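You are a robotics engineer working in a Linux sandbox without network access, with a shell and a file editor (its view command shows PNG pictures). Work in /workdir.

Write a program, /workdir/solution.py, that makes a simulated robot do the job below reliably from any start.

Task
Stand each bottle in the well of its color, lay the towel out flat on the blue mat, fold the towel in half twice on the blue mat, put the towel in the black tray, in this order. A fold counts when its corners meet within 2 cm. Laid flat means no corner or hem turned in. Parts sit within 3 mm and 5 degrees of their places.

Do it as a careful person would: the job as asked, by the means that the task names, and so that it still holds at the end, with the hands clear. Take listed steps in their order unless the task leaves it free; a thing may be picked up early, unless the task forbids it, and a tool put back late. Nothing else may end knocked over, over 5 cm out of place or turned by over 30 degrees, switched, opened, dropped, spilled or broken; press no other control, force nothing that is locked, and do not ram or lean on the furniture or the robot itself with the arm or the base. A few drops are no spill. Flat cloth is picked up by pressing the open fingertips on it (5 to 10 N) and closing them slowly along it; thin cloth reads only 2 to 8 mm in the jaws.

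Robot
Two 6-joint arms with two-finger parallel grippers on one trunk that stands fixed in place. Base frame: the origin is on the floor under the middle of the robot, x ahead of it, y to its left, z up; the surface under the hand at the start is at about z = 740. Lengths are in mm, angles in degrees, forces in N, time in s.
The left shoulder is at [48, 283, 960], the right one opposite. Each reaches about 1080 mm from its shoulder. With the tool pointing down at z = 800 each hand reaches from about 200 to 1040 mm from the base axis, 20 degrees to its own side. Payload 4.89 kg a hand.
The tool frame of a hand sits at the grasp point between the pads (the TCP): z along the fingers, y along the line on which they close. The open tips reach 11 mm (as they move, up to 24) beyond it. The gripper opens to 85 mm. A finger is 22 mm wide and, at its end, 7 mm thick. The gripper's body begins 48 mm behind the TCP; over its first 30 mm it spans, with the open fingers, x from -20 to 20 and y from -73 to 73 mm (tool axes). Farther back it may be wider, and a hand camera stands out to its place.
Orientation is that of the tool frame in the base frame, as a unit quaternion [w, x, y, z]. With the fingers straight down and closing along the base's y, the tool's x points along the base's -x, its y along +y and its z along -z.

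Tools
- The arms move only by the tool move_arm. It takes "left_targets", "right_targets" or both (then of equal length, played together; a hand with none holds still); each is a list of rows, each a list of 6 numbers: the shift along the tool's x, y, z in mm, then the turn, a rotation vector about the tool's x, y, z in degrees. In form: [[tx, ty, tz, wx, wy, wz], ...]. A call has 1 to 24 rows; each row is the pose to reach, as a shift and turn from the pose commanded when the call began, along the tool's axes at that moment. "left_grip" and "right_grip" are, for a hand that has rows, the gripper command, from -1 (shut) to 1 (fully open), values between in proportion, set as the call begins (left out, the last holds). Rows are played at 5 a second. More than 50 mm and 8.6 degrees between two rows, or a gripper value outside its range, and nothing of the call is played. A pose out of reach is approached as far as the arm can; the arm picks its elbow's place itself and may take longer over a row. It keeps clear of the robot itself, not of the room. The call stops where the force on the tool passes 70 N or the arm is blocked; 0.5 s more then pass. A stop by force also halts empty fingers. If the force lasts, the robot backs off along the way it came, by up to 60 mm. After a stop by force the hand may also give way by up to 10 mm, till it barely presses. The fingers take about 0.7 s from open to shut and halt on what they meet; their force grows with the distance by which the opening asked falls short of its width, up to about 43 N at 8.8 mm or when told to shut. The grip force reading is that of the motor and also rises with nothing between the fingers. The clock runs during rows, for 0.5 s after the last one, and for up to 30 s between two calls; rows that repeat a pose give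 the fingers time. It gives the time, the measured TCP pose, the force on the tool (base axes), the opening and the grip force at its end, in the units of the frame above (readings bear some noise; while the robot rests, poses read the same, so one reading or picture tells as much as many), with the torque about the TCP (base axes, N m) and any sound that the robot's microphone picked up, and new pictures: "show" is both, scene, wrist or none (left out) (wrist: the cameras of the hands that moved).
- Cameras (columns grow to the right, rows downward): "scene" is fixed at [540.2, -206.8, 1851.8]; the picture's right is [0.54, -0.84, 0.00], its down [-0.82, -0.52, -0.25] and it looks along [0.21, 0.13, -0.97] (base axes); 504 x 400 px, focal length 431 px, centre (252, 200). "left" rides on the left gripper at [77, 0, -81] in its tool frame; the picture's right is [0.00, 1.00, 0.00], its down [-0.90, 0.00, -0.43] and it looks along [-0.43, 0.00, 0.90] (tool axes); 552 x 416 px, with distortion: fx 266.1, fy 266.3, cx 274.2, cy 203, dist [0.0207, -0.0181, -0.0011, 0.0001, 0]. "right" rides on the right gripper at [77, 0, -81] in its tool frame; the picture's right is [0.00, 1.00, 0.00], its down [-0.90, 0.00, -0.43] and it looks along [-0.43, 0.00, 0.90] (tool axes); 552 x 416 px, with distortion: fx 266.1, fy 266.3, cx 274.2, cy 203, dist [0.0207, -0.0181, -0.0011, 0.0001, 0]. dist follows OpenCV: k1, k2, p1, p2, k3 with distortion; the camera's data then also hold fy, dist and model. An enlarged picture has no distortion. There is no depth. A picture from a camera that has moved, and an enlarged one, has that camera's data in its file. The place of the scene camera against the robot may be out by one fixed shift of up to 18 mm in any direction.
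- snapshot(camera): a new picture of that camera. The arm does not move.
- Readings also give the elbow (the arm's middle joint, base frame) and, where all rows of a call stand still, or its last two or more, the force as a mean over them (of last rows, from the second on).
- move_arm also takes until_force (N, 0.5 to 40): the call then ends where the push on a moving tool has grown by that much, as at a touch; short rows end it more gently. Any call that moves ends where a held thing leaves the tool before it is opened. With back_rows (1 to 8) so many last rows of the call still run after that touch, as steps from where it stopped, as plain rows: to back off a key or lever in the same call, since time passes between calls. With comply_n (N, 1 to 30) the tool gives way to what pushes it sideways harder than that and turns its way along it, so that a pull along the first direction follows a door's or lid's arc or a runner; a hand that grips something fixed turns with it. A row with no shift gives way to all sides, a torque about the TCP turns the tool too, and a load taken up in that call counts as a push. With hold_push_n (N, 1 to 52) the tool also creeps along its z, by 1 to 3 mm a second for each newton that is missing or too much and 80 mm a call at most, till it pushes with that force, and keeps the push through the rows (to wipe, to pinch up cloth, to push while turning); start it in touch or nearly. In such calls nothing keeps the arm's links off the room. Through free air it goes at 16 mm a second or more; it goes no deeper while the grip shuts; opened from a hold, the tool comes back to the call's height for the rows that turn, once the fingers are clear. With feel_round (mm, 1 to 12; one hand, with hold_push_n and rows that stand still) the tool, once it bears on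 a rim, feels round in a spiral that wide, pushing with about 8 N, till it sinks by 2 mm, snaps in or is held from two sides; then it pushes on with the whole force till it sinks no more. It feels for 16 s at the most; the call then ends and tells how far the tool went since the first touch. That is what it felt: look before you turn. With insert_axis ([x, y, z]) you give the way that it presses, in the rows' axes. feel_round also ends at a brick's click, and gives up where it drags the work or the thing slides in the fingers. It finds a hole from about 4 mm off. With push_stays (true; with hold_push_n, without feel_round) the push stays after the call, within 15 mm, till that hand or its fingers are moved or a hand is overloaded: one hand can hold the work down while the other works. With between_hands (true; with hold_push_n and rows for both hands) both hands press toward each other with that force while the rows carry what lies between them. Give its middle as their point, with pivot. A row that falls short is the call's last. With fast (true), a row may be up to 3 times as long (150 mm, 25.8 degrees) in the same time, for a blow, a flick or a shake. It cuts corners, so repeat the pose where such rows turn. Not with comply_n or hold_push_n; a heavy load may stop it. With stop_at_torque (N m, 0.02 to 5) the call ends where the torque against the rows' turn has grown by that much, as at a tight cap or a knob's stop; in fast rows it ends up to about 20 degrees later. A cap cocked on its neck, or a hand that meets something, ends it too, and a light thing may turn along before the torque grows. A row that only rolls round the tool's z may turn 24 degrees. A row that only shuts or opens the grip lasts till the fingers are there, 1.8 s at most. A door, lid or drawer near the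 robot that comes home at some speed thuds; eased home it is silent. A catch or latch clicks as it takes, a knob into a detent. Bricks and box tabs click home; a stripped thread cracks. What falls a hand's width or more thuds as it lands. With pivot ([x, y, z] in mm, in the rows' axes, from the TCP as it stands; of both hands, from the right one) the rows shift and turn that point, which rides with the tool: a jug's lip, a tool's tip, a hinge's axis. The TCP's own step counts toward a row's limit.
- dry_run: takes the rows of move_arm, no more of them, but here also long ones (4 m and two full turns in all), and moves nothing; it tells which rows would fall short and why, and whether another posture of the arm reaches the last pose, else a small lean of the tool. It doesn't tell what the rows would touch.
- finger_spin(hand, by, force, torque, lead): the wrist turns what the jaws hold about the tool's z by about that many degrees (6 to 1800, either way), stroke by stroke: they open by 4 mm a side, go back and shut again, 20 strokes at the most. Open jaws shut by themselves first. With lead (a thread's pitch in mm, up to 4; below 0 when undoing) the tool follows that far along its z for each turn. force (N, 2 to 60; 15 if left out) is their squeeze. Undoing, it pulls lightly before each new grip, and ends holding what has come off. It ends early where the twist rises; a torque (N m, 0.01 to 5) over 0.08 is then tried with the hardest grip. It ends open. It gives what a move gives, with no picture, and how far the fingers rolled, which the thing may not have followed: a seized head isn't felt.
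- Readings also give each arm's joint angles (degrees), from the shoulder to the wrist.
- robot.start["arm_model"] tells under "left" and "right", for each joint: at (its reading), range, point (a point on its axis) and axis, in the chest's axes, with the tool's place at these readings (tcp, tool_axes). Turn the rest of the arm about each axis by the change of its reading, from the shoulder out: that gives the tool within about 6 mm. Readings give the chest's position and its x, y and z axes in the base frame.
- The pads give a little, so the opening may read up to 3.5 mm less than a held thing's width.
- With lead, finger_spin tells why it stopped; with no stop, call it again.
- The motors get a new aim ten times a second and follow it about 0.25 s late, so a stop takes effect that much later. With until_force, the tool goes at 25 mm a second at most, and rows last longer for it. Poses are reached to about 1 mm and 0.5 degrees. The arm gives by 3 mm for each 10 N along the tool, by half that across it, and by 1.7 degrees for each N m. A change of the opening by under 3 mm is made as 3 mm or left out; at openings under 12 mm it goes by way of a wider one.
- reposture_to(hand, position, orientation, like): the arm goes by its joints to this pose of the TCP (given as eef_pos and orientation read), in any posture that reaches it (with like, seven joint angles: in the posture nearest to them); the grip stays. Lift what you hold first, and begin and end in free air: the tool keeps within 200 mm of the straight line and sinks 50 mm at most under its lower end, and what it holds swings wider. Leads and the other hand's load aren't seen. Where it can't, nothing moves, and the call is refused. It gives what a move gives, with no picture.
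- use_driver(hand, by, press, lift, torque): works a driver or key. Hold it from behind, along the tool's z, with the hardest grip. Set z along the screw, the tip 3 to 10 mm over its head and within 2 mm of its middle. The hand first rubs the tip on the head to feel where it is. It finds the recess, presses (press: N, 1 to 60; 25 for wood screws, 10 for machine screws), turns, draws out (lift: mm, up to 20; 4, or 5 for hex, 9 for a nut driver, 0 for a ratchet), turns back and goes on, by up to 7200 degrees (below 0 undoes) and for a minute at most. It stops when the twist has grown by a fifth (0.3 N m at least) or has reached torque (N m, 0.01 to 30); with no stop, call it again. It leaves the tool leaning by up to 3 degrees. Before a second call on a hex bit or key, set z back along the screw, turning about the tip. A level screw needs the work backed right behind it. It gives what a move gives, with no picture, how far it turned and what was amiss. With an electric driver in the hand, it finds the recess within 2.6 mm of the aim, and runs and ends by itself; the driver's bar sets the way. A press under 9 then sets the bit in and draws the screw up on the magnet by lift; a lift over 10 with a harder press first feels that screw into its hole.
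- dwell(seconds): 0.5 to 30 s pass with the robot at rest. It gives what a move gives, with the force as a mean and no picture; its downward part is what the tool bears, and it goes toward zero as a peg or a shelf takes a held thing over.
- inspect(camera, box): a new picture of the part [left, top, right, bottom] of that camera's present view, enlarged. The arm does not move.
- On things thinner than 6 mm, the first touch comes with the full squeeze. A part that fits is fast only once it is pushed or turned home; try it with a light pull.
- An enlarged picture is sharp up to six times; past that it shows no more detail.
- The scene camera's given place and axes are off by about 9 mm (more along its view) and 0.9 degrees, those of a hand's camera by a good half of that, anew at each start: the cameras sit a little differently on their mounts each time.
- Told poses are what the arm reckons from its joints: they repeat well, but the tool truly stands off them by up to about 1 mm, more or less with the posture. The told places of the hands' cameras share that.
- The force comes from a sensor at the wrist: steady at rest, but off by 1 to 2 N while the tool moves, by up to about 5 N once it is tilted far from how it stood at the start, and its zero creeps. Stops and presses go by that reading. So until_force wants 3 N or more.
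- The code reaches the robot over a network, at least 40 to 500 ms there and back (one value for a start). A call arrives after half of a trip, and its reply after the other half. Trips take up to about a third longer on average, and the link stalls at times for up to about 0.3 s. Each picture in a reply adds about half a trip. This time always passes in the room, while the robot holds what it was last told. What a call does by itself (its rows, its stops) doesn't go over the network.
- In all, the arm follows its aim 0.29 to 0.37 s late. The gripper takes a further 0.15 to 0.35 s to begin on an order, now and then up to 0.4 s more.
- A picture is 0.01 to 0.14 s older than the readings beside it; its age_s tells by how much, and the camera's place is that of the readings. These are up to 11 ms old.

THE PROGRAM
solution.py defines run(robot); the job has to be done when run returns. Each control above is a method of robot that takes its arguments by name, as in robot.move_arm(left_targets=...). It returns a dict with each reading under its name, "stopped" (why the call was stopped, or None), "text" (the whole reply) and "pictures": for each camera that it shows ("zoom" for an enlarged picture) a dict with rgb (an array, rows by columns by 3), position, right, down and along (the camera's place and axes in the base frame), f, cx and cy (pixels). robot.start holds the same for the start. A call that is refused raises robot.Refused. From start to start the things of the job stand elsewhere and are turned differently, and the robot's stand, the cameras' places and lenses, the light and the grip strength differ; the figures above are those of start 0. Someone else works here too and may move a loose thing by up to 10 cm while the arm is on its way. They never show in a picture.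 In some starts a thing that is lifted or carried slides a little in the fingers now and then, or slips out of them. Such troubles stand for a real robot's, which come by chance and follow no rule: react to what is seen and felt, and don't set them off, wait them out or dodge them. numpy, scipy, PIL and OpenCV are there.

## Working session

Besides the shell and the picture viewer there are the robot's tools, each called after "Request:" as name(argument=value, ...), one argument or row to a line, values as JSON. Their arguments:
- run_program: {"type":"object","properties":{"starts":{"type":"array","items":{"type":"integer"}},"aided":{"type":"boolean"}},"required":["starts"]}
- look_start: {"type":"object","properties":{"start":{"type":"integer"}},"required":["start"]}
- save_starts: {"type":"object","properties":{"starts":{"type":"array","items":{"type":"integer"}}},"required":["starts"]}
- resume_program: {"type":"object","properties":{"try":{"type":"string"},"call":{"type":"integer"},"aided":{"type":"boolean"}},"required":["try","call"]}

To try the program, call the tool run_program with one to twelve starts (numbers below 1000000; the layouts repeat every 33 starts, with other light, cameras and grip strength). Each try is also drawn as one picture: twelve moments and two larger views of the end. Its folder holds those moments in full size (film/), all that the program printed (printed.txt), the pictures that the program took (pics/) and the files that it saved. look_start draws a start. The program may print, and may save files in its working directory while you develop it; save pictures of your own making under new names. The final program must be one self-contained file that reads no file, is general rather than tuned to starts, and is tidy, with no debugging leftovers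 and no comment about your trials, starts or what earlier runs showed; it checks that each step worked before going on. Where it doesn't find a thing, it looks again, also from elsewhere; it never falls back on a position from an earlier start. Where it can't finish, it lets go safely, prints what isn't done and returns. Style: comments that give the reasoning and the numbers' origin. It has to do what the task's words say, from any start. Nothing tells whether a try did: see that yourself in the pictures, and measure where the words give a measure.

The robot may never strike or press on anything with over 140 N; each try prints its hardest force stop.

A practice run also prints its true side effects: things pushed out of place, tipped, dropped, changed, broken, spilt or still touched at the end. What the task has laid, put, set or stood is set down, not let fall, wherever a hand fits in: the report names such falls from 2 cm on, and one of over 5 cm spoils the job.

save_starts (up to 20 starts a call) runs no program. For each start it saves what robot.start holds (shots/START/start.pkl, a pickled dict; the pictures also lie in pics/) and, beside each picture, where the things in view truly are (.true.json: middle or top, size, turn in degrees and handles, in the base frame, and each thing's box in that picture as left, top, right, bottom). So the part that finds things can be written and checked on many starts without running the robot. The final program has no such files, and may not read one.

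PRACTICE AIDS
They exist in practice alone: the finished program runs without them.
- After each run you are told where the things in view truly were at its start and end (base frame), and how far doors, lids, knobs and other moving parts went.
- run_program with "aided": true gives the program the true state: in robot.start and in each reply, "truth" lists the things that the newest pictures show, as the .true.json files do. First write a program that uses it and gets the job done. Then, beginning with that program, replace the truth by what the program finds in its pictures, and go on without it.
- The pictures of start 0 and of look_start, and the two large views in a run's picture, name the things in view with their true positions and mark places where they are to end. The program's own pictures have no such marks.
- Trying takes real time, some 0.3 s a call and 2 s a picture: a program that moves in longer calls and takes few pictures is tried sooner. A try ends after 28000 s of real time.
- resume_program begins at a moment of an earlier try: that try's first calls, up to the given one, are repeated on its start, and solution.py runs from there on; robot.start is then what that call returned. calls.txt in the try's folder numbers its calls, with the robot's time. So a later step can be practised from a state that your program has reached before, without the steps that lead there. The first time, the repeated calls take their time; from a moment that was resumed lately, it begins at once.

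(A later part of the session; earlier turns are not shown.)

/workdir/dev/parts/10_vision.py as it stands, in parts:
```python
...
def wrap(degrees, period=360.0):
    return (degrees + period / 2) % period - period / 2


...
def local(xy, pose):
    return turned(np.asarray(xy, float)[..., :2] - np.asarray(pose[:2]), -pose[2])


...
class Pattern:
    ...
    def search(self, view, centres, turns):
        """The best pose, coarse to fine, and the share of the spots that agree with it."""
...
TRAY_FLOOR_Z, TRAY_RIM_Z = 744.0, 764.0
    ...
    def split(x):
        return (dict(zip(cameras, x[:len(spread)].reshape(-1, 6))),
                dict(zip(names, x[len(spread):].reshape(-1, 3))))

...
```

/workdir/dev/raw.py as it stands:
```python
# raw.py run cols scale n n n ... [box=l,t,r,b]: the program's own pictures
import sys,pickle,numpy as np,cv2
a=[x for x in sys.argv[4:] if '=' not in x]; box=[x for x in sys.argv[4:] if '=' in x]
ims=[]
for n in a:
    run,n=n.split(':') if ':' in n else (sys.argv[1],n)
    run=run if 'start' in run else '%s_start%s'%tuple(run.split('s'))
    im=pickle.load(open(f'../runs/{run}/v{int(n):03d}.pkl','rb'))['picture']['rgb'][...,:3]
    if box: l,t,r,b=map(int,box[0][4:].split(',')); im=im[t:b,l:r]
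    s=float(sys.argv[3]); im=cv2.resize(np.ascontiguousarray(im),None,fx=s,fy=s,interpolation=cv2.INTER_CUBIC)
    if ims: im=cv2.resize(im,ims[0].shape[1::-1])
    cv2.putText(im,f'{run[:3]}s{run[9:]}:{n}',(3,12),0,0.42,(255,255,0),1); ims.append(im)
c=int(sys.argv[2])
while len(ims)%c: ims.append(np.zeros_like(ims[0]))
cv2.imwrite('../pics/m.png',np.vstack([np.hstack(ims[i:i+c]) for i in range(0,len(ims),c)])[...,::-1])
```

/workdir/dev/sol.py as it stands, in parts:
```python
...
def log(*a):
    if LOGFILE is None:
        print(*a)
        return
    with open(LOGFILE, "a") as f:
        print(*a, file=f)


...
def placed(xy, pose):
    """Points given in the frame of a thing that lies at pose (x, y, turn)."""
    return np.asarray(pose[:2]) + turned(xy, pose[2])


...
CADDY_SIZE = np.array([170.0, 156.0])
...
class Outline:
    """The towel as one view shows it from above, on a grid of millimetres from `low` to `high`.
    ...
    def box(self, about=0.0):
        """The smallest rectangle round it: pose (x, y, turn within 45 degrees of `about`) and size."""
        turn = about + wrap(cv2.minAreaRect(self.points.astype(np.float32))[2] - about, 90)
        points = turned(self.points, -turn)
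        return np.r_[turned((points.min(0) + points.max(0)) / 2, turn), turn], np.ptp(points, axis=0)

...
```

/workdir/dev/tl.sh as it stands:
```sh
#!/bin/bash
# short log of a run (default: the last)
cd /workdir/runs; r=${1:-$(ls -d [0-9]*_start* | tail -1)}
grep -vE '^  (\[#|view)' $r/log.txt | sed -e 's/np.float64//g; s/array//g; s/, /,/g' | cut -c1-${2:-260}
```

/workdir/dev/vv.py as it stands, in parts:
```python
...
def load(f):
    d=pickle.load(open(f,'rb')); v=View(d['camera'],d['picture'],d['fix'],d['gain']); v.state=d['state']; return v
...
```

```bash
cd /workdir/dev; grep -H "^inside" /workdir/runs/08[29]_start*/log.txt | sed 's/.*runs.//; s/np.float64//g'; grep -E "hem middle" /workdir/runs/089_start3/log.txt | cut -c1-260; python3 raw.py x 3 1 089s49:93 089s3:102 089s33:97
```

```text
082_start1/log.txt:inside [(1.0), (1.0), (1.0)]
082_start11/log.txt:inside [(0.98), (1.0), (1.0)]
082_start13/log.txt:inside [(0.94), (1.0), (1.0)]
082_start2/log.txt:inside [(0.89), (0.95), (1.0)]
082_start4/log.txt:inside [(0.89), (0.96), (1.0)]
089_start10/log.txt:inside [(0.95), (1.0), (1.0)]
089_start12/log.txt:inside [(0.94), (1.0), (1.0)]
089_start17/log.txt:inside [(0.9), (0.95), (1.0)]
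089_start19/log.txt:inside [(0.86), (0.92), (0.96)]
089_start3/log.txt:inside [(0.91), (0.97), (1.0)]
089_start33/log.txt:inside [(0.94), (1.0), (1.0)]
089_start40/log.txt:inside [(0.94), (1.0), (1.0)]
089_start41/log.txt:inside [(0.86), (0.92), (0.97)]
089_start49/log.txt:inside [(0.83), (0.88), (0.92)]
089_start5/log.txt:inside [(0.87), (0.93), (0.98)]
089_start9/log.txt:inside [(0.86), (0.92), (0.97)]
hem middle left [646.2 -13.5] [array([684.5, 184.6]), array([ 678. , -212.5])] [array([643.5,  56.5]), array([812. , -86.3])]
hem middle left [646.5 -13.3] [array([684.9, 184.6]), array([ 678.1, -213.2])] [array([643.6,  56.8]), array([726.9, -84.7])]
hem middle left [646.5 -13.3] [array([685. , 184.7]), array([ 678. , -212.5])] [array([643.4,  56.8]), array([641.9, -83.2])]
hem middle right [938.1 -18.4] [array([ 899.7, -212. ]), array([906.6, 178.8])] [array([935.7, -88.4]), array([939.5,  51.6])]
```

View /workdir/pics/m.png

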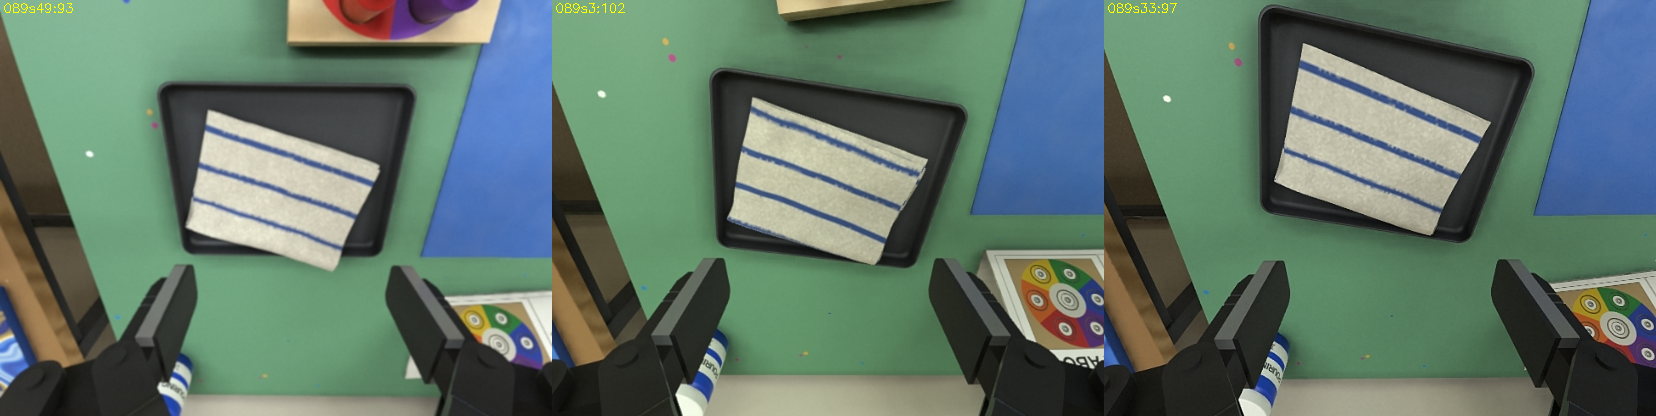

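```bash
cd /workdir/dev; cat vv.py; cat top.py; sed -n 1,120p parts/40_bench.py
```

```text
import pickle,glob,json,numpy as np,cv2
import build; exec(build.source(True))
LOGFILE=None
from dbg import tile
def load(f):
    d=pickle.load(open(f,'rb')); v=View(d['camera'],d['picture'],d['fix'],d['gain']); v.state=d['state']; return v
def pose_of(v,h=None):
    h=h or v.camera; w,x,y,z=v.state[h+'_orientation']
    return Pose(np.array(v.state[h+'_eef_pos'],float),Rotation.from_quat([x,y,z,w]).as_matrix())
def pic(png,fix):
    import json
    d=json.load(open(png[:-4]+'.json')); d['rgb']=cv2.imread(png)[...,::-1]
    return View('x',d,fix)
def ortho(v,x0,x1,y0,y1,cell=1.0,z=744.):
    xs=np.arange(x1,x0,-cell); ys=np.arange(y1,y0,-cell)
    return v.color_at(at_height(np.stack(np.meshgrid(xs,ys,indexing='ij'),-1),z))
def draw(o,low,high,true=None,cell=1.5,text=None):
    im=np.clip(ortho(o.view,low[0],high[0],low[1],high[1],cell,o.z),0,255).astype(np.uint8).copy()
    px=lambda p:(int(round((high[1]-p[1])/cell)),int(round((high[0]-p[0])/cell)))
    for p in o.points[::4]: cv2.circle(im,px(p),0,(255,255,255),-1)
    for c in o.corners:
        col=(255,0,0) if c.score>0.5 else (255,200,0)
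        cv2.line(im,px(c.point),px(c.point+25*c.inward),col,1); 
        if c.score>0.3: cv2.line(im,px(c.point),px(c.point+40*c.hem),(255,0,255),1)
        cv2.putText(im,f'{c.score:.1f}',tuple(np.add(px(c.point-16*c.inward),(-10,4))),0,0.4,col,1)
    if true is not None:
        for p in true: cv2.circle(im,px(p),3,(0,255,255),1)
    if text: cv2.putText(im,text,(3,12),0,0.42,(255,255,255),1)
    return im
# top.py run:view ... : the tray from above
import sys
from vv import *
ims=[]
for it in sys.argv[1:]:
    run,n=it.split(':'); run='%s_start%s'%tuple(run.split('s'))
    f=sorted(glob.glob(f'../runs/{run}/v*.pkl'))[-1] if n=='' else f'../runs/{run}/v{int(n):03d}.pkl'
    v=load(f); t=pickle.load(open(f'../runs/{run}/bench.pkl','rb'))['poses']['tray']
    im=np.clip(ortho(v,t[0]-140,t[0]+140,t[1]-160,t[1]+160,0.85,750.),0,255).astype(np.uint8).copy()
    cv2.putText(im,it,(3,12),0,0.42,(255,255,255),1); ims.append(cv2.resize(im,(376,329)))
c=min(4,len(ims))
while len(ims)%c: ims.append(np.zeros_like(ims[0]))
cv2.imwrite('../pics/m.png',np.vstack([np.hstack(ims[i:i+c]) for i in range(0,len(ims),c)])[...,::-1])
# ---------------------------------------------------------------- the work place

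class GiveUp(Exception):
    """A step cannot be finished; the text says why."""


class Bench:
    """Where the mat, the caddy, the tray and the bottles are, and moves that keep clear of them."""

    TRAVEL_Z = 970.0    # a carried bottle then passes 38 mm over the tips of the others

    def __init__(self, body):
        self.body = body
        self.poses = {}
        self.bottles = {}
        self.near_edge = None

    # ---- getting about

    def route(self, hand, goal, height):
        """Up to `height`, across, and down to the goal."""
        arm, here = self.body.arms[hand], self.body.pose(hand)
        return [arm.nearest(here.raised_to(max(here.point[2], height))) if here.point[2] < height - 1 else here,
                arm.nearest(goal.raised_to(height)) if goal.point[2] < height - 1 else goal, goal]

    def travel(self, goals, height=TRAVEL_Z, **options):
        return self.body.move({hand: self.route(hand, goal, height) for hand, goal in goals.items()}, **options)

    @staticmethod
    def rest_pose(hand):
        """Beside the trunk, where the arm hides nothing of the table from the scene camera."""
        return Pose(np.array([470.0, 520.0 * SIDE[hand], 1000.0]), tool_axes(0))

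    def park(self, hands=HANDS, **options):
        """Hands that are very near each other are held up by the robot: those first step apart."""
        for _ in range(3):
            away = {hand: self.rest_pose(hand) for hand in hands
                    if dist(self.body.pose(hand).point, self.rest_pose(hand).point) > 20}
            if not away or not self.travel(away, **options):
                return
            middle = np.mean([self.body.pose(hand).point for hand in HANDS], axis=0)
            for hand in away:
                pose = self.body.pose(hand)
                self.body.move({hand: pose.shifted(at_height(30 * unit((pose.point - middle)[:2]) + [0, 40 * SIDE[hand]], 15.0))})

    def look_from(self, spots, **options):
        """Pictures from the hands' cameras, the fingers pointing down at (x, y, z, yaw)."""
        goals = {hand: self.body.arms[hand].nearest(Pose(np.array(spot[:3], float), tool_axes(spot[3])))
                 for hand, spot in spots.items()}
        self.travel(goals, height=900.0, rest=2, show="wrist", widths=dict.fromkeys(spots, OPEN), **options)
        return {hand: self.body.view(hand) for hand in spots}

    def inside(self, name, size, points, margin=0.0):
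        return (np.abs(local(points, self.poses[name])) < np.array(size) / 2 + margin).all(-1)

    def surface_z(self, points):
        """Height of what a thing would lie on."""
        z = np.where(self.inside("mat", MAT_SIZE, points), MAT_Z, TABLE_Z)
        return np.where(self.inside("tray", TRAY_SIZE, points), TRAY_FLOOR_Z, z)

    def clearance(self, points, skip=None):
        """Least distance of the points from the bottles (but one), the caddy and the instruction card,
        which leans back from about 30 mm behind the mat and ends short of the mat's right side."""
        gaps = [bottle.distance(points).min() for color, bottle in self.bottles.items() if color != skip]
        beyond = np.c_[np.abs(local(points, self.poses["caddy"])) - CADDY_SIZE / 2, points[:, 2] - CADDY_Z]
        gaps.append(beyond.max(1).min())
        far, right = self.poses["mat"][:2] + [MAT_SIZE[0] / 2 + 30, -MAT_SIZE[1] / 2]
        gaps.append(np.maximum(far + 0.25 * (points[:, 2] - TABLE_Z) - points[:, 0], right - points[:, 1]).min())
        return min(gaps)

    # ---- the mat, the caddy and the tray

    def search(self, name, view, reach=None):
        """Finds a flat thing in a view, anywhere or near its last place: pose, score and sighting."""
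        pattern = PATTERNS[name]
        step, turn = {"mat": (15, 6), "tray": (15, 10), "caddy": (12, 20)}[name]
        if reach is None:
            centres = grid(np.arange(600, 1040, step), np.arange(-750, 750, step))
            turns = np.arange(-90, pattern.period - 90, turn)
        else:
            centres = self.poses[name][:2] + grid(*[around(reach, step / 2)] * 2)
            turns = self.poses[name][2] + around(reach / 4, turn / 2) * (name != "mat")
        pose, score = pattern.search(view, centres, np.unique(turns))
        pose, sighting = pattern.measure(view, pose)
        return pose, score, sighting

    def find(self, name):
        """Looks for a flat thing with the scene camera and then from the hands, till it is found."""
        for hand, y in ((None, 0), ("right", -380), ("right", -80), ("left", 250), (None, 0)):
            if hand is None:
                self.park(rest=2, show="scene")
                view = self.body.view("scene")
            else:
                self.park([other for other in HANDS if other != hand])
                view = self.look_from({hand: (780, y, 1080, 0)})[hand]
            pose, score, sighting = self.search(name, view)
            log("find", name, pose, score)  #DEV
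            if score > 0.55:
                self.poses[name] = pose
                return view, name, sighting
        raise GiveUp(f"the {name} was not found")

    def survey(self):
        """Finds everything, and measures how the cameras sit: the wells leave a bottle about
        1 mm of play, while the cameras' given places are some 5 mm off. Seen from several
        sides and heights, the caddy and the mat only stay put with the right correction."""
        sightings = [self.find("mat"), self.find("caddy")]
        tray_view = self.find("tray")[0]
        (mat_x, mat_y, _), (caddy_x, caddy_y, _) = self.poses["mat"], self.poses["caddy"]
        overhead = []
        for left, right in (((1080, 0), (1020, 0)), ((1000, -80), (910, -80)),
                            ((930, 10), (910, 0)), ((1000, 90), (910, 80))):
            views = self.look_from({"left": (mat_x - 60, max(mat_y + 110, caddy_y + 400), *left),
                                    "right": (caddy_x, caddy_y, *right)})
            overhead += views.values()
            for hand, name in (("left", "mat"), ("right", "caddy"), ("right", "mat")):
                _, score, sighting = self.search(name, views[hand], reach=45)
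                if score > 0.35 and len(sighting[0]) > 25:
                    sightings.append((views[hand], name, sighting))
        self.calibrate(sightings)
```

```bash
cd /workdir/dev; sed -n 120,245p parts/40_bench.py; cat parts/20_motion.py
```

```text
        self.calibrate(sightings)
        for view in overhead + [tray_view]:
            view.set_fix(self.body.fixes[view.camera])
        self.poses["tray"] = self.search("tray", tray_view, reach=60)[0]
        self.find_near_edge(sightings[0][0])
        self.find_bottles(COLOR_NAMES, overhead)

    def find_near_edge(self, view):
        """The x at which the table ends toward the robot; the mat's edge if that does not show."""
        mat_x, mat_y, _ = self.poses["mat"]
        xs = mat_x - MAT_SIZE[0] / 2 - np.arange(0, 150, 2.0)
        points = at_height(grid(xs, mat_y + around(400, 20)), TABLE_Z)
        share = (view.label_at(points) == TABLE).reshape(len(xs), -1).mean(1)
        self.near_edge = xs[share >= 0.7 * share.max()].min()
        log("near edge", self.near_edge - mat_x)  #DEV

    def calibrate(self, sightings):
        """Fits the cameras' fixes. A sighting that fits badly (of a thing that was moved in
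        between, say) is left out and the fit repeated."""
        poses = {name: self.poses[name] for name in ("mat", "caddy")}
        while True:
            fixes, found, misfits = fit_cameras(sightings, poses)
            log("calibrate", fixes, found, np.array(misfits) * 10)  #DEV
            if max(misfits) < 1.0 or len(sightings) <= 6:
                break
            sightings.pop(int(np.argmax(misfits)))
        self.body.fixes = fixes
        self.poses.update(found)

    def check_caddy(self, view):
        """Measures the caddy anew in a near view. False if it does not show there."""
        pattern = PATTERNS["caddy"]
        pose, sighting = pattern.measure(view, self.poses["caddy"])
        if pattern.scores(view, pose[None])[0] < 0.4:
            pose, score, sighting = self.search("caddy", view, reach=120)
            if score < 0.4:
                return False
        log("caddy", pose, len(sighting[0]), pattern.scores(view, pose[None])[0], truth(self.body, "caddy"))  #DEV
        if len(sighting[0]) >= 40:
            self.move_caddy(pose)
        return True

    def move_caddy(self, pose):
        """Notes the caddy's new place; the bottles that stand in it go along."""
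        for color, bottle in self.bottles.items():
            if self.in_well(bottle):
                self.bottles[color] = bottle._replace(foot=at_height(placed(WELLS[color], pose), bottle.foot[2]))
        self.poses["caddy"] = pose

    def check_tray(self, view):
        """Measures the tray anew, if enough of it shows."""
        pose, score, sighting = self.search("tray", view, reach=120)
        log("tray", self.poses["tray"], pose, score, len(sighting[0]), truth(self.body, "tray"))  #DEV
        if score > 0.5 and len(sighting[0]) > 40:
            self.poses["tray"] = pose

    def refind_caddy(self):
        old = self.poses["caddy"]
        self.find("caddy")
        new, self.poses["caddy"] = self.poses["caddy"], old
        self.move_caddy(new)

    # ---- the bottles

    def at_home(self, color):
        return Bottle(color, at_height(placed(WELLS[color], self.poses["caddy"]), WELL_FLOOR_Z), UP)

    def in_well(self, bottle):
        return bottle.upright and dist(bottle.foot, self.at_home(bottle.color).foot) < 6

    def astray(self):
        return [color for color in COLOR_NAMES if color not in self.bottles or not self.in_well(self.bottles[color])]

    def check_wells(self):
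        """Looks into the caddy from above and notes which bottles stand in their wells."""
        self.park(["left"])
        for again in (False, True):
            x, y, _ = self.poses["caddy"]
            view = self.look_from({"right": (x + 50, y, 1010, 0)})["right"]
            if self.check_caddy(view) or again:
                break
            self.refind_caddy()
        for color in COLOR_NAMES:
            if stands_there(view, self.at_home(color)):
                self.bottles[color] = self.at_home(color)
            elif color not in self.astray():
                del self.bottles[color]

    def free_places(self, centre=None, reach=130):
        """Points of the table's top, outside the caddy, where a bottle could be."""
        if centre is None:
            xy = grid(np.arange(560, self.poses["mat"][0] + 260, 5), np.arange(-780, 780, 5))
        else:
            xy = centre[:2] + grid(*[around(reach, 4)] * 2)
        xy = xy[~self.inside("caddy", CADDY_SIZE, xy, 8)]
        return at_height(xy, self.surface_z(xy))

    def find_bottles(self, colors, views):
        """Finds bottles anywhere on the table. In one slanted view a standing bottle looks much
        like a lying one, so each candidate is judged by the three views that show it best."""
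        places = self.free_places()
        for color in colors:
            found = [find_bottle(view, color, places, lying) for view in views for lying in (False, True)]
            best, best_score = None, 0.5
            for bottle, own_score in found:
                if own_score > 0.5:
                    scores = sorted(bottle_scores(view, color, bottle.foot[None], bottle.axis[None])[0] for view in views)
                    score = 0.9 * np.mean(scores[-3:]) + 0.1 * own_score
                    if score > best_score:
                        best, best_score = bottle, score
            log("bottle", COLOR_NAMES[color], best, best_score)  #DEV
            self.bottles.pop(color, None)
            if best is not None:
                self.bottles[color] = best

    def recount_bottles(self):
        """Looks over the whole table for the bottles that are not in their wells."""
        self.check_wells()
        mat_x, mat_y, _ = self.poses["mat"]
        self.park(rest=2, show="scene")
        whole = self.body.view("scene")
        views = [self.body.close_up(whole, at_height(grid([560, 1080], [mat_y - 500, mat_y + 350]), TABLE_Z))]
        for shift in (0, 1):
            views += self.look_from({"left": (mat_x - 110 + 90 * shift, mat_y + 240 - 100 * shift, 1060, -30 * shift),
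                                     "right": (mat_x - 20 - 90 * shift, mat_y - 200 - 100 * shift, 1060, 30 - 30 * shift)}).values()
        self.find_bottles(self.astray(), views)
# ---------------------------------------------------------------- arms

HANDS = ("left", "right")
SIDE = {"left": 1.0, "right": -1.0}
FINGERS_DOWN = np.diag([-1.0, 1.0, -1.0])
CAMERA_IN_TOOL = np.array([77.0, 0.0, -81.0])
OPEN = 85.0
FINGER_HALF = 11.0


class Pose(NamedTuple):
    point: np.ndarray
    axes: np.ndarray

    def shifted(self, by):
        return Pose(self.point + by, self.axes)

    def raised_to(self, z):
        return Pose(at_height(self.point, z), self.axes)

    def backed(self, by):
        return self.shifted(-by * self.axes[:, 2])

    @property
    def tip(self):
        """Where the fingers end when they are shut."""
        return self.point + tip_reach(0) * self.axes[:, 2]

    @staticmethod
    def with_tip(tip, axes):
        return Pose(tip, axes).backed(tip_reach(0))


def tip_reach(width):
    """How far the fingers end beyond the TCP at this opening, found by touching the mat."""
    return float(np.interp(width, [0, 30, 45, 60, OPEN], [25, 24, 22.5, 19.4, 11]))


def tool_axes(yaw, tilt=0.0, toward=None):
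    """Fingers down with the camera on the side opposite to the heading `yaw`, then leaned so
    that the tips point `tilt` degrees toward the heading `toward` (by default `yaw`)."""
    axis = at_height(-left_of(polar(yaw if toward is None else toward)), 0.0)
    return rotation(axis * tilt) @ rotation(UP * yaw) @ FINGERS_DOWN


def turn_between(a, b):
    """Rotation vector (degrees) of the shortest turn from direction a to direction b."""
    axis = np.cross(a, b)
    return unit(axis) * np.degrees(np.arctan2(np.linalg.norm(axis), np.dot(a, b)))


class Arm:
    """Reach of one arm in its working posture (elbow up), from the robot's own arm model."""

    def __init__(self, hand, start):
        model = start["arm_model"][hand]
        joints, axes = np.array(model["point"], float), np.array(model["axis"], float)
        self.base = np.array(start["chest position"], float) + joints[0]
        self.sideways = (joints[5] - joints[0]) @ axes[1]       # of the wrist from the arm's plane
        self.stretch = sum(np.linalg.norm(np.cross(joints[b] - joints[a], axes[1])) for a, b in ((1, 3), (3, 4)))
        self.wrist = abs((joints[6] - joints[5]) @ axes[5])
        self.hand = abs((model["tcp"] - joints[5]) @ axes[6])

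    def posture(self, pose):
        """Heading of the arm's plane, length of the stretched part, and the last two joints."""
        z = pose.axes[:, 2]
        centre = pose.point - self.hand * z - self.base
        radius = max(np.hypot(*centre[:2]), abs(self.sideways) + 1)
        plane = heading(centre) - np.degrees(np.arcsin(self.sideways / radius))
        across = at_height(left_of(polar(plane)), 0.0)
        link = unit(np.cross(z, across))
        length = np.linalg.norm(centre - across * self.sideways - link * self.wrist)
        roll = np.degrees(np.arctan2(pose.axes[:, 1] @ link, -pose.axes[:, 0] @ link))
        return plane, length, np.degrees(np.arccos(z @ across)), roll

    def reaches(self, pose, spare=12.0):
        """With `spare` mm left in the elbow, clear of the wrist's dead points and the roll's stops."""
        _, length, bend, roll = self.posture(pose)
        return 260 < length < self.stretch - spare and 22 < bend < 158 and abs(roll) < 165

    def nearest(self, pose):
        """The pose, drawn in toward the shoulder as far as it takes to reach it."""
        inward = at_height(unit((self.base - pose.point)[:2]), 0.0)
        return pose.shifted(inward * max(0.0, 1.1 * (self.posture(pose)[1] - self.stretch + 25)))

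    def leaning(self, tip, yaw, toward=None):
        """The pose with the shut fingers' tips at this point, leaned away from the shoulder (or
        `toward` a heading) as little as it takes to reach it: 45 degrees add 140 mm at the table
        and 220 mm high above it."""
        for tilt in range(0, 65, 5):
            pose = Pose.with_tip(tip, tool_axes(yaw, tilt, heading(tip - self.base) if toward is None else toward))
            if self.posture(pose)[1] < self.stretch - 25:
                break
        return self.nearest(pose)

    def coordinates(self, pose):
        """Point, lean and yaw. The yaw is counted so that a straight blend of two such
        vectors never takes the roll joint across its stop."""
        lean = turn_between(-UP, pose.axes[:, 2])
        yaw = heading(-(rotation(-lean) @ pose.axes)[:, 0])
        plane, _, _, roll = self.posture(pose)
        near = plane - roll
        return np.r_[pose.point, lean, near + wrap(yaw - near)]

    @staticmethod
    def pose(coordinates):
        return Pose(coordinates[:3], rotation(coordinates[3:6]) @ tool_axes(coordinates[6]))


class Body:
    """The robot: moves in the base frame, and pictures with the cameras' measured fixes."""

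    def __init__(self, robot):
        self.robot = robot
        self.state = robot.start
        self.arms = {hand: Arm(hand, robot.start) for hand in HANDS}
        self.fixes = {camera: np.zeros(6) for camera in MOUNT_ERROR}
        self.gains = {}

    def pose(self, hand):
        w, x, y, z = self.state[hand + "_orientation"]
        return Pose(np.array(self.state[hand + "_eef_pos"], float), Rotation.from_quat([x, y, z, w]).as_matrix())

    def width(self, hand):
        return self.state[hand + "_width"]

    def force(self, hand):
        return np.array(self.state[hand + "_force"], float)

    def _rows(self, paths, step, turn):
        """Cuts the paths (lists of poses, equally long) into rows of at most `step` mm and `turn` degrees."""
        knots = {hand: np.array([self.arms[hand].coordinates(p) for p in [self.pose(hand), *path]])
                 for hand, path in paths.items()}
        counts = 1
        for k in knots.values():
            change = np.diff(k, axis=0)
            angle = np.linalg.norm(change[:, 3:6], axis=1) + np.abs(change[:, 6])
            need = np.maximum(np.linalg.norm(change[:, :3], axis=1) / step, angle / turn)
            counts = np.maximum(counts, np.ceil(need - 1e-6).astype(int))
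        times = np.concatenate([i + np.arange(1, n + 1) / n for i, n in enumerate(counts)])
        if len(times) > 2:      # ease into the end, so that the arm does not swing past it
            times = np.r_[times[:-1], times[-1] - 0.3 * (times[-1] - times[-2]), times[-1]]
        return {hand: [Arm.pose(np.array([np.interp(t, np.arange(len(k)), c) for c in k.T])) for t in times]
                for hand, k in knots.items()}

    def move(self, paths, step=45.0, turn=8.0, rest=0, widths=None, show=None, **options):
        """Moves each hand to its pose, or through its list of poses, and waits `rest` rows.
        Returns why the robot stopped early, or None."""
        paths = {hand: [path] if isinstance(path, Pose) else list(path) for hand, path in paths.items()}
        rows = {hand: r + r[-1:] * rest for hand, r in self._rows(paths, step, turn).items()}
        for hand, width in (widths or {}).items():
            options[hand + "_grip"] = float(np.clip(2 * width / OPEN - 1, -1, 1))
        origin = {hand: self.pose(hand) for hand in rows}
        total = len(next(iter(rows.values())))
        for first in range(0, total, 24):
            call = dict(options)
            for hand, (point, axes) in origin.items():
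                part = rows[hand][first:first + 24]
                call[hand + "_targets"] = [[*map(float, (p.point - point) @ axes), *map(float, rotvec(axes.T @ p.axes))]
                                           for p in part]
                origin[hand] = part[-1]
            if show and first + 24 >= total:
                call["show"] = show
            self.state = self.robot.move_arm(**call)
            log_state(self, {h: r[-1].point for h, r in rows.items()}, options)  #DEV
            if self.state["stopped"]:
                return self.state["stopped"]
            if "hold_push_n" not in options and any(dist(self.pose(h).point, origin[h].point) > 12 for h in rows):
                return "out of reach"
        return None

    def stay(self, hands, rows=1, **options):
        """Rows that stand still: to open or shut the fingers, or to press."""
        return self.move({hand: self.pose(hand) for hand in hands}, rest=rows - 1, **options)

    def settle(self, hand, pose, within=0.7):
        """Makes up for the millimetre or so by which a move falls beside its aim."""
        for _ in range(2):
            if dist(self.pose(hand).point, pose.point) > within:
                self.move({hand: pose}, rest=1)

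    def view(self, camera):
        """The picture that came with the last move, or else a new one."""
        picture = (self.state.get("pictures") or {}).get(camera)
        if picture is None:
            picture = self.robot.snapshot(camera=camera)["pictures"][camera]
        return self._view(camera, picture)

    def _view(self, camera, picture):
        view = View(camera, picture, self.fixes[camera], self.gains.get(camera))
        self.gains[camera] = view.gain
        keep_view(view, picture, self)  #DEV
        return view

    def close_up(self, whole, points):
        """An enlarged picture of the part of the view `whole` in which these points lie."""
        pixels = whole.project(points).reshape(-1, 2)
        size = np.array(whole.labels.shape[::-1], float)
        half = size / 2 * np.clip((np.ptp(pixels, axis=0) / size).max(), 1 / 6, 1)
        middle = np.clip((pixels.min(0) + pixels.max(0)) / 2, half, size - half)
        box = [int(round(c)) for c in (*(middle - half), *(middle + half))]
        return self._view(whole.camera, self.robot.inspect(camera=whole.camera, box=box)["pictures"]["zoom"])


def hand_points(width):
    """Points on the outside of a hand (tool frame): fingers, their links, body and camera."""
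    parts = [grid([-11, 0, 11], side * (width / 2 + np.array([0, thick])), [z])
             for side in (-1, 1) for z, thick in ((22, 7), (10, 9), (-2, 11), (-14, 14))]
    parts += [grid([-15, 0, 15], side * (width / 2 + np.linspace(0, thick, 4)), [z])
              for side in (-1, 1) for z, thick in ((-24, 20), (-36, 28))]
    parts.append(grid([-20, 0, 20], np.linspace(-68, 68, 12), [-48, -63, -78]))
    parts.append(grid(np.linspace(-38, 38, 7), np.linspace(-38, 38, 7), [-80, -110, -140]))
    parts.append(CAMERA_IN_TOOL + grid([-24, -12, 0, 12, 24], [-24, -12, 0, 12, 24], [-30, -10, 10]))
    return np.concatenate(parts).astype(float)
```

```bash
cd /workdir/dev; grep -n "TRAY_" parts/10_vision.py | head -5; cat > tp.py <<'E'
# tp.py RUN : packet pose in the tray
import sys,re
from vv import *
for d in sorted(glob.glob(f'../runs/{sys.argv[1]}_start*'),key=lambda s:int(s.split('start')[1])):
    L=open(d+'/log.txt').read().split('\n')
    ks=[i for i,l in enumerate(L) if l.startswith('inside')]
    if not ks: continue
    k=ks[0]; n=int(re.search(r' v(\d+) area',L[k-1]).group(1))
    v=load(f'{d}/v{n:03d}.pkl'); B=pickle.load(open(d+'/bench.pkl','rb')); t=B['poses']['tray'].copy(); t[2]=wrap(t[2],180)
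    o=Outline(v,t[:2]-220,t[:2]+220,lambda xy:np.linalg.norm(xy-t[:2],axis=-1)<175,TRAY_FLOOR_Z+10)
    p,s=o.box(t[2]); q=local(o.points,t)
    dl=[l for l in L if l.startswith('direction')][0]
    print(d.split('/')[-1][4:],'tray',(t-np.r_[B['poses']['mat'][:2],0]).round(),'mat',B['poses']['mat'][:2].round(),'packet',local(p[None,:2],t)[0].round(),round(p[2]-t[2]),s.round(),'x',q[:,0].min().round(),q[:,0].max().round(),'y',q[:,1].min().round(),q[:,1].max().round(),'dir',[round(float(x)) for x in dl.split()[1:4]])
E
python3 tp.py 089; python3 tp.py 082; python3 top.py 089s49:93 089s19: 089s9: 089s41: 089s40: 089s10: 089s5: 089s17:
```

```text
296:MAT_SIZE, TRAY_SIZE = (380.0, 450.0), (194.0, 244.0)    # measured, mm
297:TRAY_FLOOR_Z, TRAY_RIM_Z = 744.0, 764.0
300:            "tray": rectangle_pattern((TABLE_Z + TRAY_RIM_Z) / 2, np.add(TRAY_SIZE, 7), DARK, 30),
start3 tray [ 141. -403.   -8.] mat [816. -16.] packet [11. -5.] -11 [161. 206.] x -86.0 106.0 y -114.0 109.0 dir [-78, -81, -71]
start5 tray [ 125. -381.   -4.] mat [814. -15.] packet [17. -2.] -14 [160. 208.] x -83.0 118.0 y -113.0 115.0 dir [-81, -84, -67]
start9 tray [ 120. -381.   -1.] mat [815. -15.] packet [17. -1.] -15 [157. 211.] x -84.0 118.0 y -114.0 116.0 dir [-82, -85, -63]
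start10 tray [ 131. -379.    2.] mat [815. -14.] packet [ 9. -7.] -12 [158. 209.] x -86.0 103.0 y -117.0 108.0 dir [-81, -84, -60]
start12 tray [ 112. -384.   -6.] mat [814. -15.] packet [ 7. -2.] -12 [161. 209.] x -89.0 103.0 y -113.0 115.0 dir [-82, -86, -69]
start17 tray [ 136. -382.    0.] mat [815. -15.] packet [12. -2.] -12 [164. 207.] x -88.0 109.0 y -114.0 114.0 dir [-79, -83, -62]
start19 tray [ 118. -397.    0.] mat [815.  85.] packet [17. -1.] -14 [160. 211.] x -84.0 119.0 y -114.0 111.0 dir [-81, -85, -62]
start33 tray [  97. -414.  -11.] mat [814. -15.] packet [11. -3.] -10 [161. 211.] x -85.0 103.0 y -112.0 112.0 dir [-83, -87, -73]
start40 tray [ 115. -409.   10.] mat [815.  35.] packet [ 9. -4.] -11 [159. 209.] x -87.0 103.0 y -116.0 111.0 dir [-84, -88, -52]
start41 tray [ 132. -372.    3.] mat [815.  34.] packet [15. -7.] -15 [161. 213.] x -87.0 119.0 y -120.0 112.0 dir [-80, -83, -61]
start49 tray [  76. -416.   -2.] mat [ 866. -115.] packet [22. -2.] -15 [166. 208.] x -81.0 126.0 y -121.0 111.0 dir [-87, -91, -64]
start1 tray [ 128. -370.    3.] mat [814. -15.] packet [ 9. -6.] -8 [161. 209.] x -80.0 95.0 y -117.0 106.0 dir [-81, -85, -59]
start2 tray [  90. -408.   -5.] mat [815. -16.] packet [14. -2.] -13 [157. 213.] x -82.0 111.0 y -114.0 113.0 dir [-85, -89, -67]
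start4 tray [ 140. -390.    5.] mat [815. -16.] packet [ 18. -11.] -11 [162. 210.] x -77.0 116.0 y -121.0 105.0 dir [-80, -83, -58]
start11 tray [ 111. -405.    4.] mat [815. -16.] packet [ 11. -14.] -9 [158. 210.] x -81.0 101.0 y -120.0 98.0 dir [-84, -87, -59]
start13 tray [ 136. -382.   -5.] mat [815. -14.] packet [ 11. -12.] -11 [167. 212.] x -87.0 105.0 y -128.0 102.0 dir [-79, -82, -68]
```

```bash
cd /workdir/dev; grep -n "CADDY_SIZE\b.*=\|CADDY_Z.*=" parts/*.py | head; cat >> tp.py <<'E'
    c=B['poses']['caddy']; cc=local(placed(np.array([[-1,-1],[1,-1],[1,1],[-1,1]])*CADDY_SIZE/2,c),t); cc=cc[np.argsort(-cc[:,0])[:2]]
    print('       caddy far corners',cc.round().tolist())
E
python3 tp.py 089 | cut -c1-150; ./tl.sh 089_start49 200 | sed -n '/step put it/,/inside/p' | head -30; ls ../runs/089_start49/ ../runs/089_start49/pics | tail -5
```

```text
parts/10_vision.py:6:CADDY_Z = 776.0     # the caddy is a block 36 mm high
parts/10_vision.py:276:CADDY_SIZE = np.array([170.0, 156.0])
start3 tray [ 141. -403.   -8.] mat [816. -16.] packet [11. -5.] -11 [161. 206.] x -86.0 106.0 y -114.0 109.0 dir [-78, -81, -71]
       caddy far corners [[-147.0, -62.0], [-186.0, 89.0]]
start5 tray [ 125. -381.   -4.] mat [814. -15.] packet [17. -2.] -14 [160. 208.] x -83.0 118.0 y -113.0 115.0 dir [-81, -84, -67]
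       caddy far corners [[-155.0, -103.0], [-159.0, 53.0]]
start9 tray [ 120. -381.   -1.] mat [815. -15.] packet [17. -1.] -15 [157. 211.] x -84.0 118.0 y -114.0 116.0 dir [-82, -85, -63]
       caddy far corners [[-134.0, 87.0], [-137.0, -83.0]]
start10 tray [ 131. -379.    2.] mat [815. -14.] packet [ 9. -7.] -12 [158. 209.] x -86.0 103.0 y -117.0 108.0 dir [-81, -84, -60]
       caddy far corners [[-146.0, 78.0], [-185.0, -73.0]]
start12 tray [ 112. -384.   -6.] mat [814. -15.] packet [ 7. -2.] -12 [161. 209.] x -89.0 103.0 y -113.0 115.0 dir [-82, -86, -69]
       caddy far corners [[-128.0, -36.0], [-181.0, 110.0]]
start17 tray [ 136. -382.    0.] mat [815. -15.] packet [12. -2.] -12 [164. 207.] x -88.0 109.0 y -114.0 114.0 dir [-79, -83, -62]
       caddy far corners [[-147.0, 45.0], [-209.0, -98.0]]
start19 tray [ 118. -397.    0.] mat [815.  85.] packet [17. -1.] -14 [160. 211.] x -84.0 119.0 y -114.0 111.0 dir [-81, -85, -62]
       caddy far corners [[-130.0, -55.0], [-175.0, 108.0]]
start33 tray [  97. -414.  -11.] mat [814. -15.] packet [11. -3.] -10 [161. 211.] x -85.0 103.0 y -112.0 112.0 dir [-83, -87, -73]
       caddy far corners [[-139.0, -105.0], [-152.0, 51.0]]
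start40 tray [ 115. -409.   10.] mat [815.  35.] packet [ 9. -4.] -11 [159. 209.] x -87.0 103.0 y -116.0 111.0 dir [-84, -88, -52]
       caddy far corners [[-119.0, 210.0], [-134.0, 55.0]]
start41 tray [ 132. -372.    3.] mat [815.  34.] packet [15. -7.] -15 [161. 213.] x -87.0 119.0 y -120.0 112.0 dir [-80, -83, -61]
       caddy far corners [[-151.0, 91.0], [-211.0, -68.0]]
start49 tray [  76. -416.   -2.] mat [ 866. -115.] packet [22. -2.] -15 [166. 208.] x -81.0 126.0 y -121.0 111.0 dir [-87, -91, -64]
       caddy far corners [[-134.0, -0.0], [-140.0, 170.0]]
== step put it in the tray #266
tray [ 942.4 -530.9   -1.9] [ 942.3 -532.7   -1.8] 1.0 108 ([939.0,-528.0,744.0],-90.0,None)
confirm [2.  4.2]
T #275 scooped w6.0 [[910,-101,749],[915,-97,743],[913,-100,744],[913,-100,746]] 0.25 769.0 d01 9 d23 2 d03 4 d12 4 max 9
T #279 turned [[958,133,758],[954,134,741],[954,135,743],[955,135,744]] 0.22 795.0 d01 17 d23 1 d03 14 d12 2 max 17
tray [ 942.3 -532.7   -1.8] [ 943.3 -534.3   -1.2] 0.8070175438596491 79 ([939.0,-528.0,744.0],-90.0,None)
direction -87.24034754904541 -90.87046408807264 -63.73076928720772 [923.4 102.8] [ 914.7 -465.7]
T #284 in the tray [[929,-420,751],[925,-421,745],[925,-422,747],[925,-420,749]] 0.23 785.0 d01 7 d23 3 d03 4 d12 2 max 7 v92
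T #286 opened [[928,-421,751],[924,-421,745],[924,-422,747],[924,-421,749]] 0.25 786.0 d01 7 d23 2 d03 4 d12 2 max 7
T #288 look [[928,-421,751],[924,-421,745],[924,-422,747],[924,-421,749]] 0.25 786.0 d01 7 d23 2 d03 4 d12 2 max 7 v93 area 0.277 open 0.22 [ 964.8 -534.   -16.5] [166.2 208.4] [158.2 199.8] [165.4 20
inside [(0.83),(0.88),(0.92)]
488_scene.png
489_zoom.json
489_zoom.png
490_right.json
490_right.png
```

```bash
cd /workdir/dev; ./tl.sh 089_start33 230 | sed -n '/step fold the/,/step put it/p' | grep -v "^  \[" | head -40; python3 raw.py x 3 1 089s33:83 089s33:87 089s33:88 089s33:89 089s33:90 089s33:92
```

```text
== step fold the towel in half #234
tilt 12
hem middle left [637.  -0.] [([676. ,198.3]),([ 668. ,-195.3])] [([633.1, 70. ]),([633.7,-70. ])]
hem middle right [936.6  -6.2] [([ 897.6,-200.8]),([905.8,197.5])] [([930.9,-76.1]),([932. , 63.9])]
tilt 12
swing {'left': [1,1,1,-11,-11,-11],'right': [0,0,0,-12,-12,-8]}
T #244 hanging [[569,-188,773],[850,-208,775],[862,-212,774],[571,-190,774]] 0.06 969.0 d01 282 d23 292 d03 3 d12 13 max 294
T #247 down [[567,-97,739],[848,-84,747],[863,-100,753],[568,-99,740]] 0.49 769.0 d01 281 d23 295 d03 2 d12 23 max 296
T #249 opened [[566,-95,739],[848,-84,747],[862,-99,753],[567,-97,740]] 0.52 754.0 d01 282 d23 295 d03 2 d12 21 max 296
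T #254 look [[566,-95,739],[848,-84,747],[862,-99,753],[567,-97,740]] 0.52 754.0 d01 282 d23 295 d03 2 d12 21 max 296 v87 area 0.465 open 1.00 [725.5  -2.   -0. ] [278. 201.] [275. 197.] [278. 201.] [(864,-98,1.0),(865,97,1.0),(58
fills [ 1. -1.] [1. 0.] [4. 3.] [4. 3.] 1.005
== step fold it a second time #254
ys {'left': (79.58569299767761),'right': (-82.29826381423408)} far {'left': (863.5),'right': (863.5)} skew -0.20791822528934034
confirm [11.6  1.9]
confirm [5.4 0.2]
T #259 gripped [[567,-95,747],[848,-84,747],[862,-99,753],[568,-97,747]] 0.52 754.0 d01 281 d23 294 d03 2 d12 21 max 295
T #262 down [[847,-95,768],[848,-84,744],[863,-98,751],[847,-97,764]] 0.27 769.0 d01 26 d23 21 d03 4 d12 22 max 26
T #264 opened [[864,-95,755],[847,-84,745],[864,-98,752],[866,-97,754]] 0.26 760.0 d01 23 d23 3 d03 3 d12 23 max 25
T #268 corner view [[864,-95,755],[847,-84,745],[864,-98,752],[866,-97,754]] 0.26 760.0 d01 23 d23 3 d03 3 d12 23 max 25
T #271 look [[864,-95,755],[847,-84,745],[864,-98,752],[866,-97,754]] 0.26 760.0 d01 23 d23 3 d03 3 d12 23 max 25 v92 area 0.253 open 1.00 [792.2  -1.2   0.3] [150.  203.9] [147. 199.] [149.9 203. ] [(868,-97,1.0),(865,101,1.0),(7
fills [-1.  1.] [0.  2.8] [1.9 5. ] [2.  5.9] 1.011
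== step put it in the tray #271
```

View /workdir/pics/m.png

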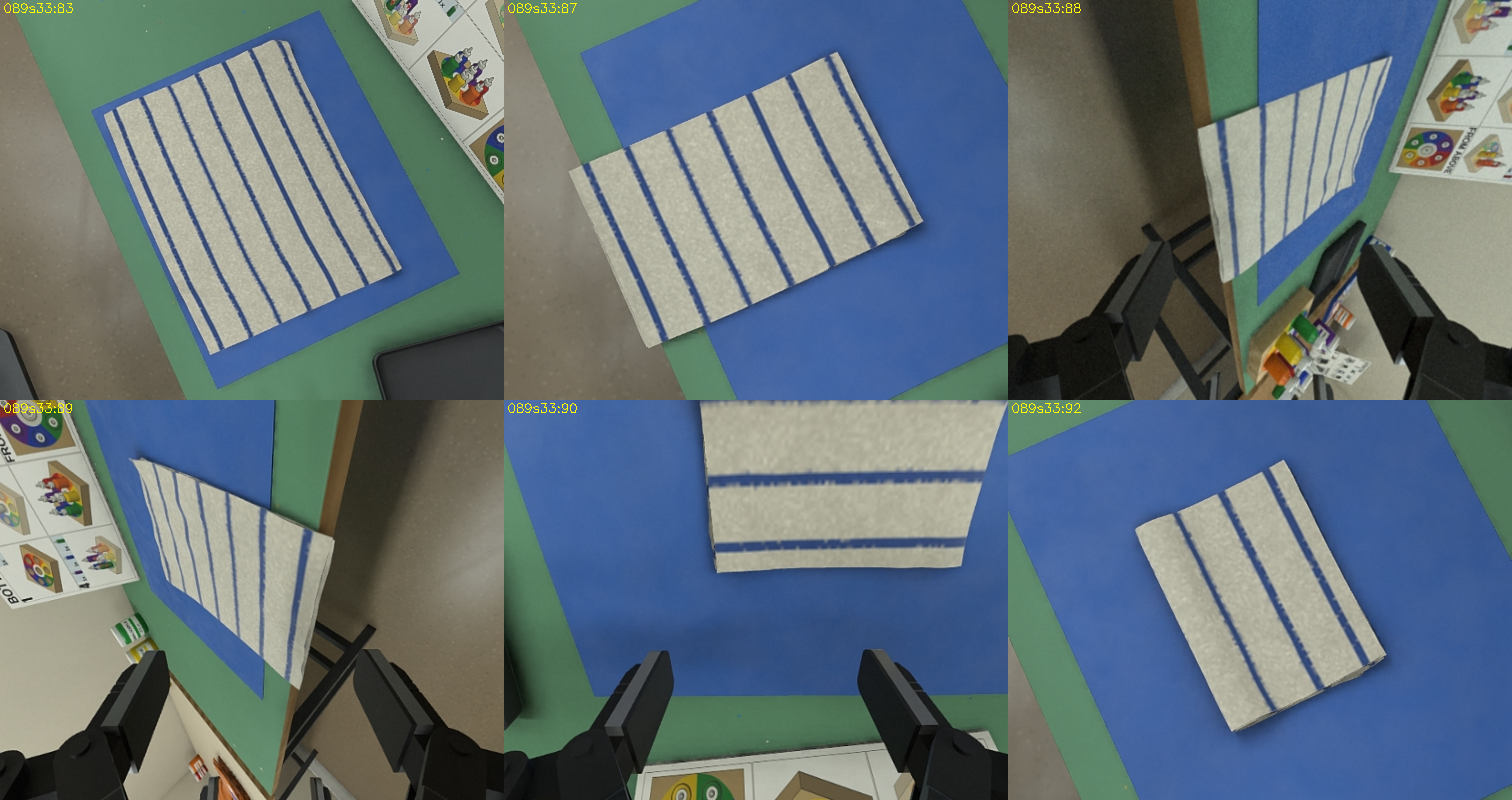

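```bash
cd /workdir/dev; ./tl.sh 089_start33 330 | sed -n '/step draw #174/,/step fold the/p' | grep -v "^  \[" | head -40; python3 raw.py x 3 1 089s33:58 089s33:62 089s33:65 089s33:69 089s33:73 089s33:79
```

```text
== step draw #174
wipe [([148.1,  6. ]),([151.4, 10. ])]
T #182 look [[638,197,743],[906,185,743],[933,-191,751],[637,-192,743]] 1.0 762.0 d01 268 d23 296 d03 389 d12 377 max 487 v62 area 0.986 open 1.00 [783.1   2.    0.2] [301.3 396. ] [291.6 391.4] [298. 396.] [(934,-191,1.0),(905,201,0.1),(637,197,1.0),(637,-191,1.0)]
== step turn back #182
T #187 skimmed [[646,206,743],[929,193,743],[937,-185,752],[642,-184,743]] 1.0 752.0 d01 283 d23 295 d03 390 d12 378 max 487
T #192 look [[657,217,742],[924,193,743],[943,-178,751],[648,-175,743]] 0.98 761.0 d01 268 d23 295 d03 392 d12 372 max 488 v65 area 0.985 open 1.00 [796.2  18.2  -0.3] [298.9 399.3] [291.7 391.6] [296.6 396.7] [(944,-178,1.0),(920,215,0.1),(656,216,1.0),(647,-175,1.0)]
== step draw #192
wipe [([ -3.9,-24.8]),([ -6.4,-20.8])]
T #200 look [[662,213,743],[924,177,743],[937,-197,749],[648,-175,743]] 0.97 764.0 d01 264 d23 290 d03 388 d12 374 max 494 v69 area 0.972 open 1.00 [797.9   8.5  -2.3] [296.9 402.5] [285.6 388.4] [295.5 393.9] [(938,-197,1.0),(944,173,0.3),(919,197,0.0),(661,213,1.0),(647,-175,1.0)]
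== step draw #200
wipe [([ 1.9,-8.9]),([-13.7, -4.6])]
T #208 look [[662,213,743],[920,175,743],[937,-198,749],[648,-175,743]] 0.97 769.0 d01 261 d23 290 d03 388 d12 373 max 495 v73 area 0.966 open 1.00 [797.9   7.6  -2.2] [296.1 403.4] [277.5 386.6] [294.8 393.2] [(938,-198,1.0),(934,173,0.2),(912,193,0.0),(661,213,1.0),(647,-175,1.0)]
== step lay #208
near look left [661.2 212.7] 1.0 -> (([662.2,214.3]),92,1.0)
near look right [ 646.7 -175.2] 1.0 -> (([ 647.5,-175.5]),93,1.0)
span 367.33239767358765 stopped in row 7 (right hand): the force on the tool changed by as much as was asked; the commanded pose now lies on the row's line,as far along as the tool got
expected 368.0
T #221 look [[547,191,749],[797,191,743],[798,-202,750],[555,-198,740]] 0.86 778.0 d01 250 d23 243 d03 389 d12 393 max 466 v77 area 0.720 open 0.99 [695.   -4.9   0. ] [217.  397.1] [211.8 392.7] [217. 396.] [(800,-202,1.0),(799,191,1.0),(586,193,1.0),(592,-202,0.3)]
T #226 look [[571,188,667],[797,191,743],[798,-202,750],[578,-197,666]] 0.79 750.0 d01 238 d23 236 d03 385 d12 393 max 459 v79 area 0.721 open 1.00 [695.   -5.4   0. ] [217.  396.2] [212.  391.7] [217.  396.1] [(800,-202,1.0),(799,191,1.0),(587,191,0.8),(586,-201,0.1)]
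== step draw #226
wipe [([140.4,  0.2]),([141.6,  4.2])]
T #234 look [[640,194,743],[933,185,743],[932,-199,749],[636,-193,743]] 1.0 755.0 d01 293 d23 296 d03 387 d12 384 max 490 v83 area 1.000 open 1.00 [783.7  -0.8  -0.8] [304.8 396.6] [298.1 391. ] [300.1 396.1] [(934,-199,1.0),(939,187,1.0),(638,194,1.0),(636,-194,1.0)]
== step fold the towel in half #234
```

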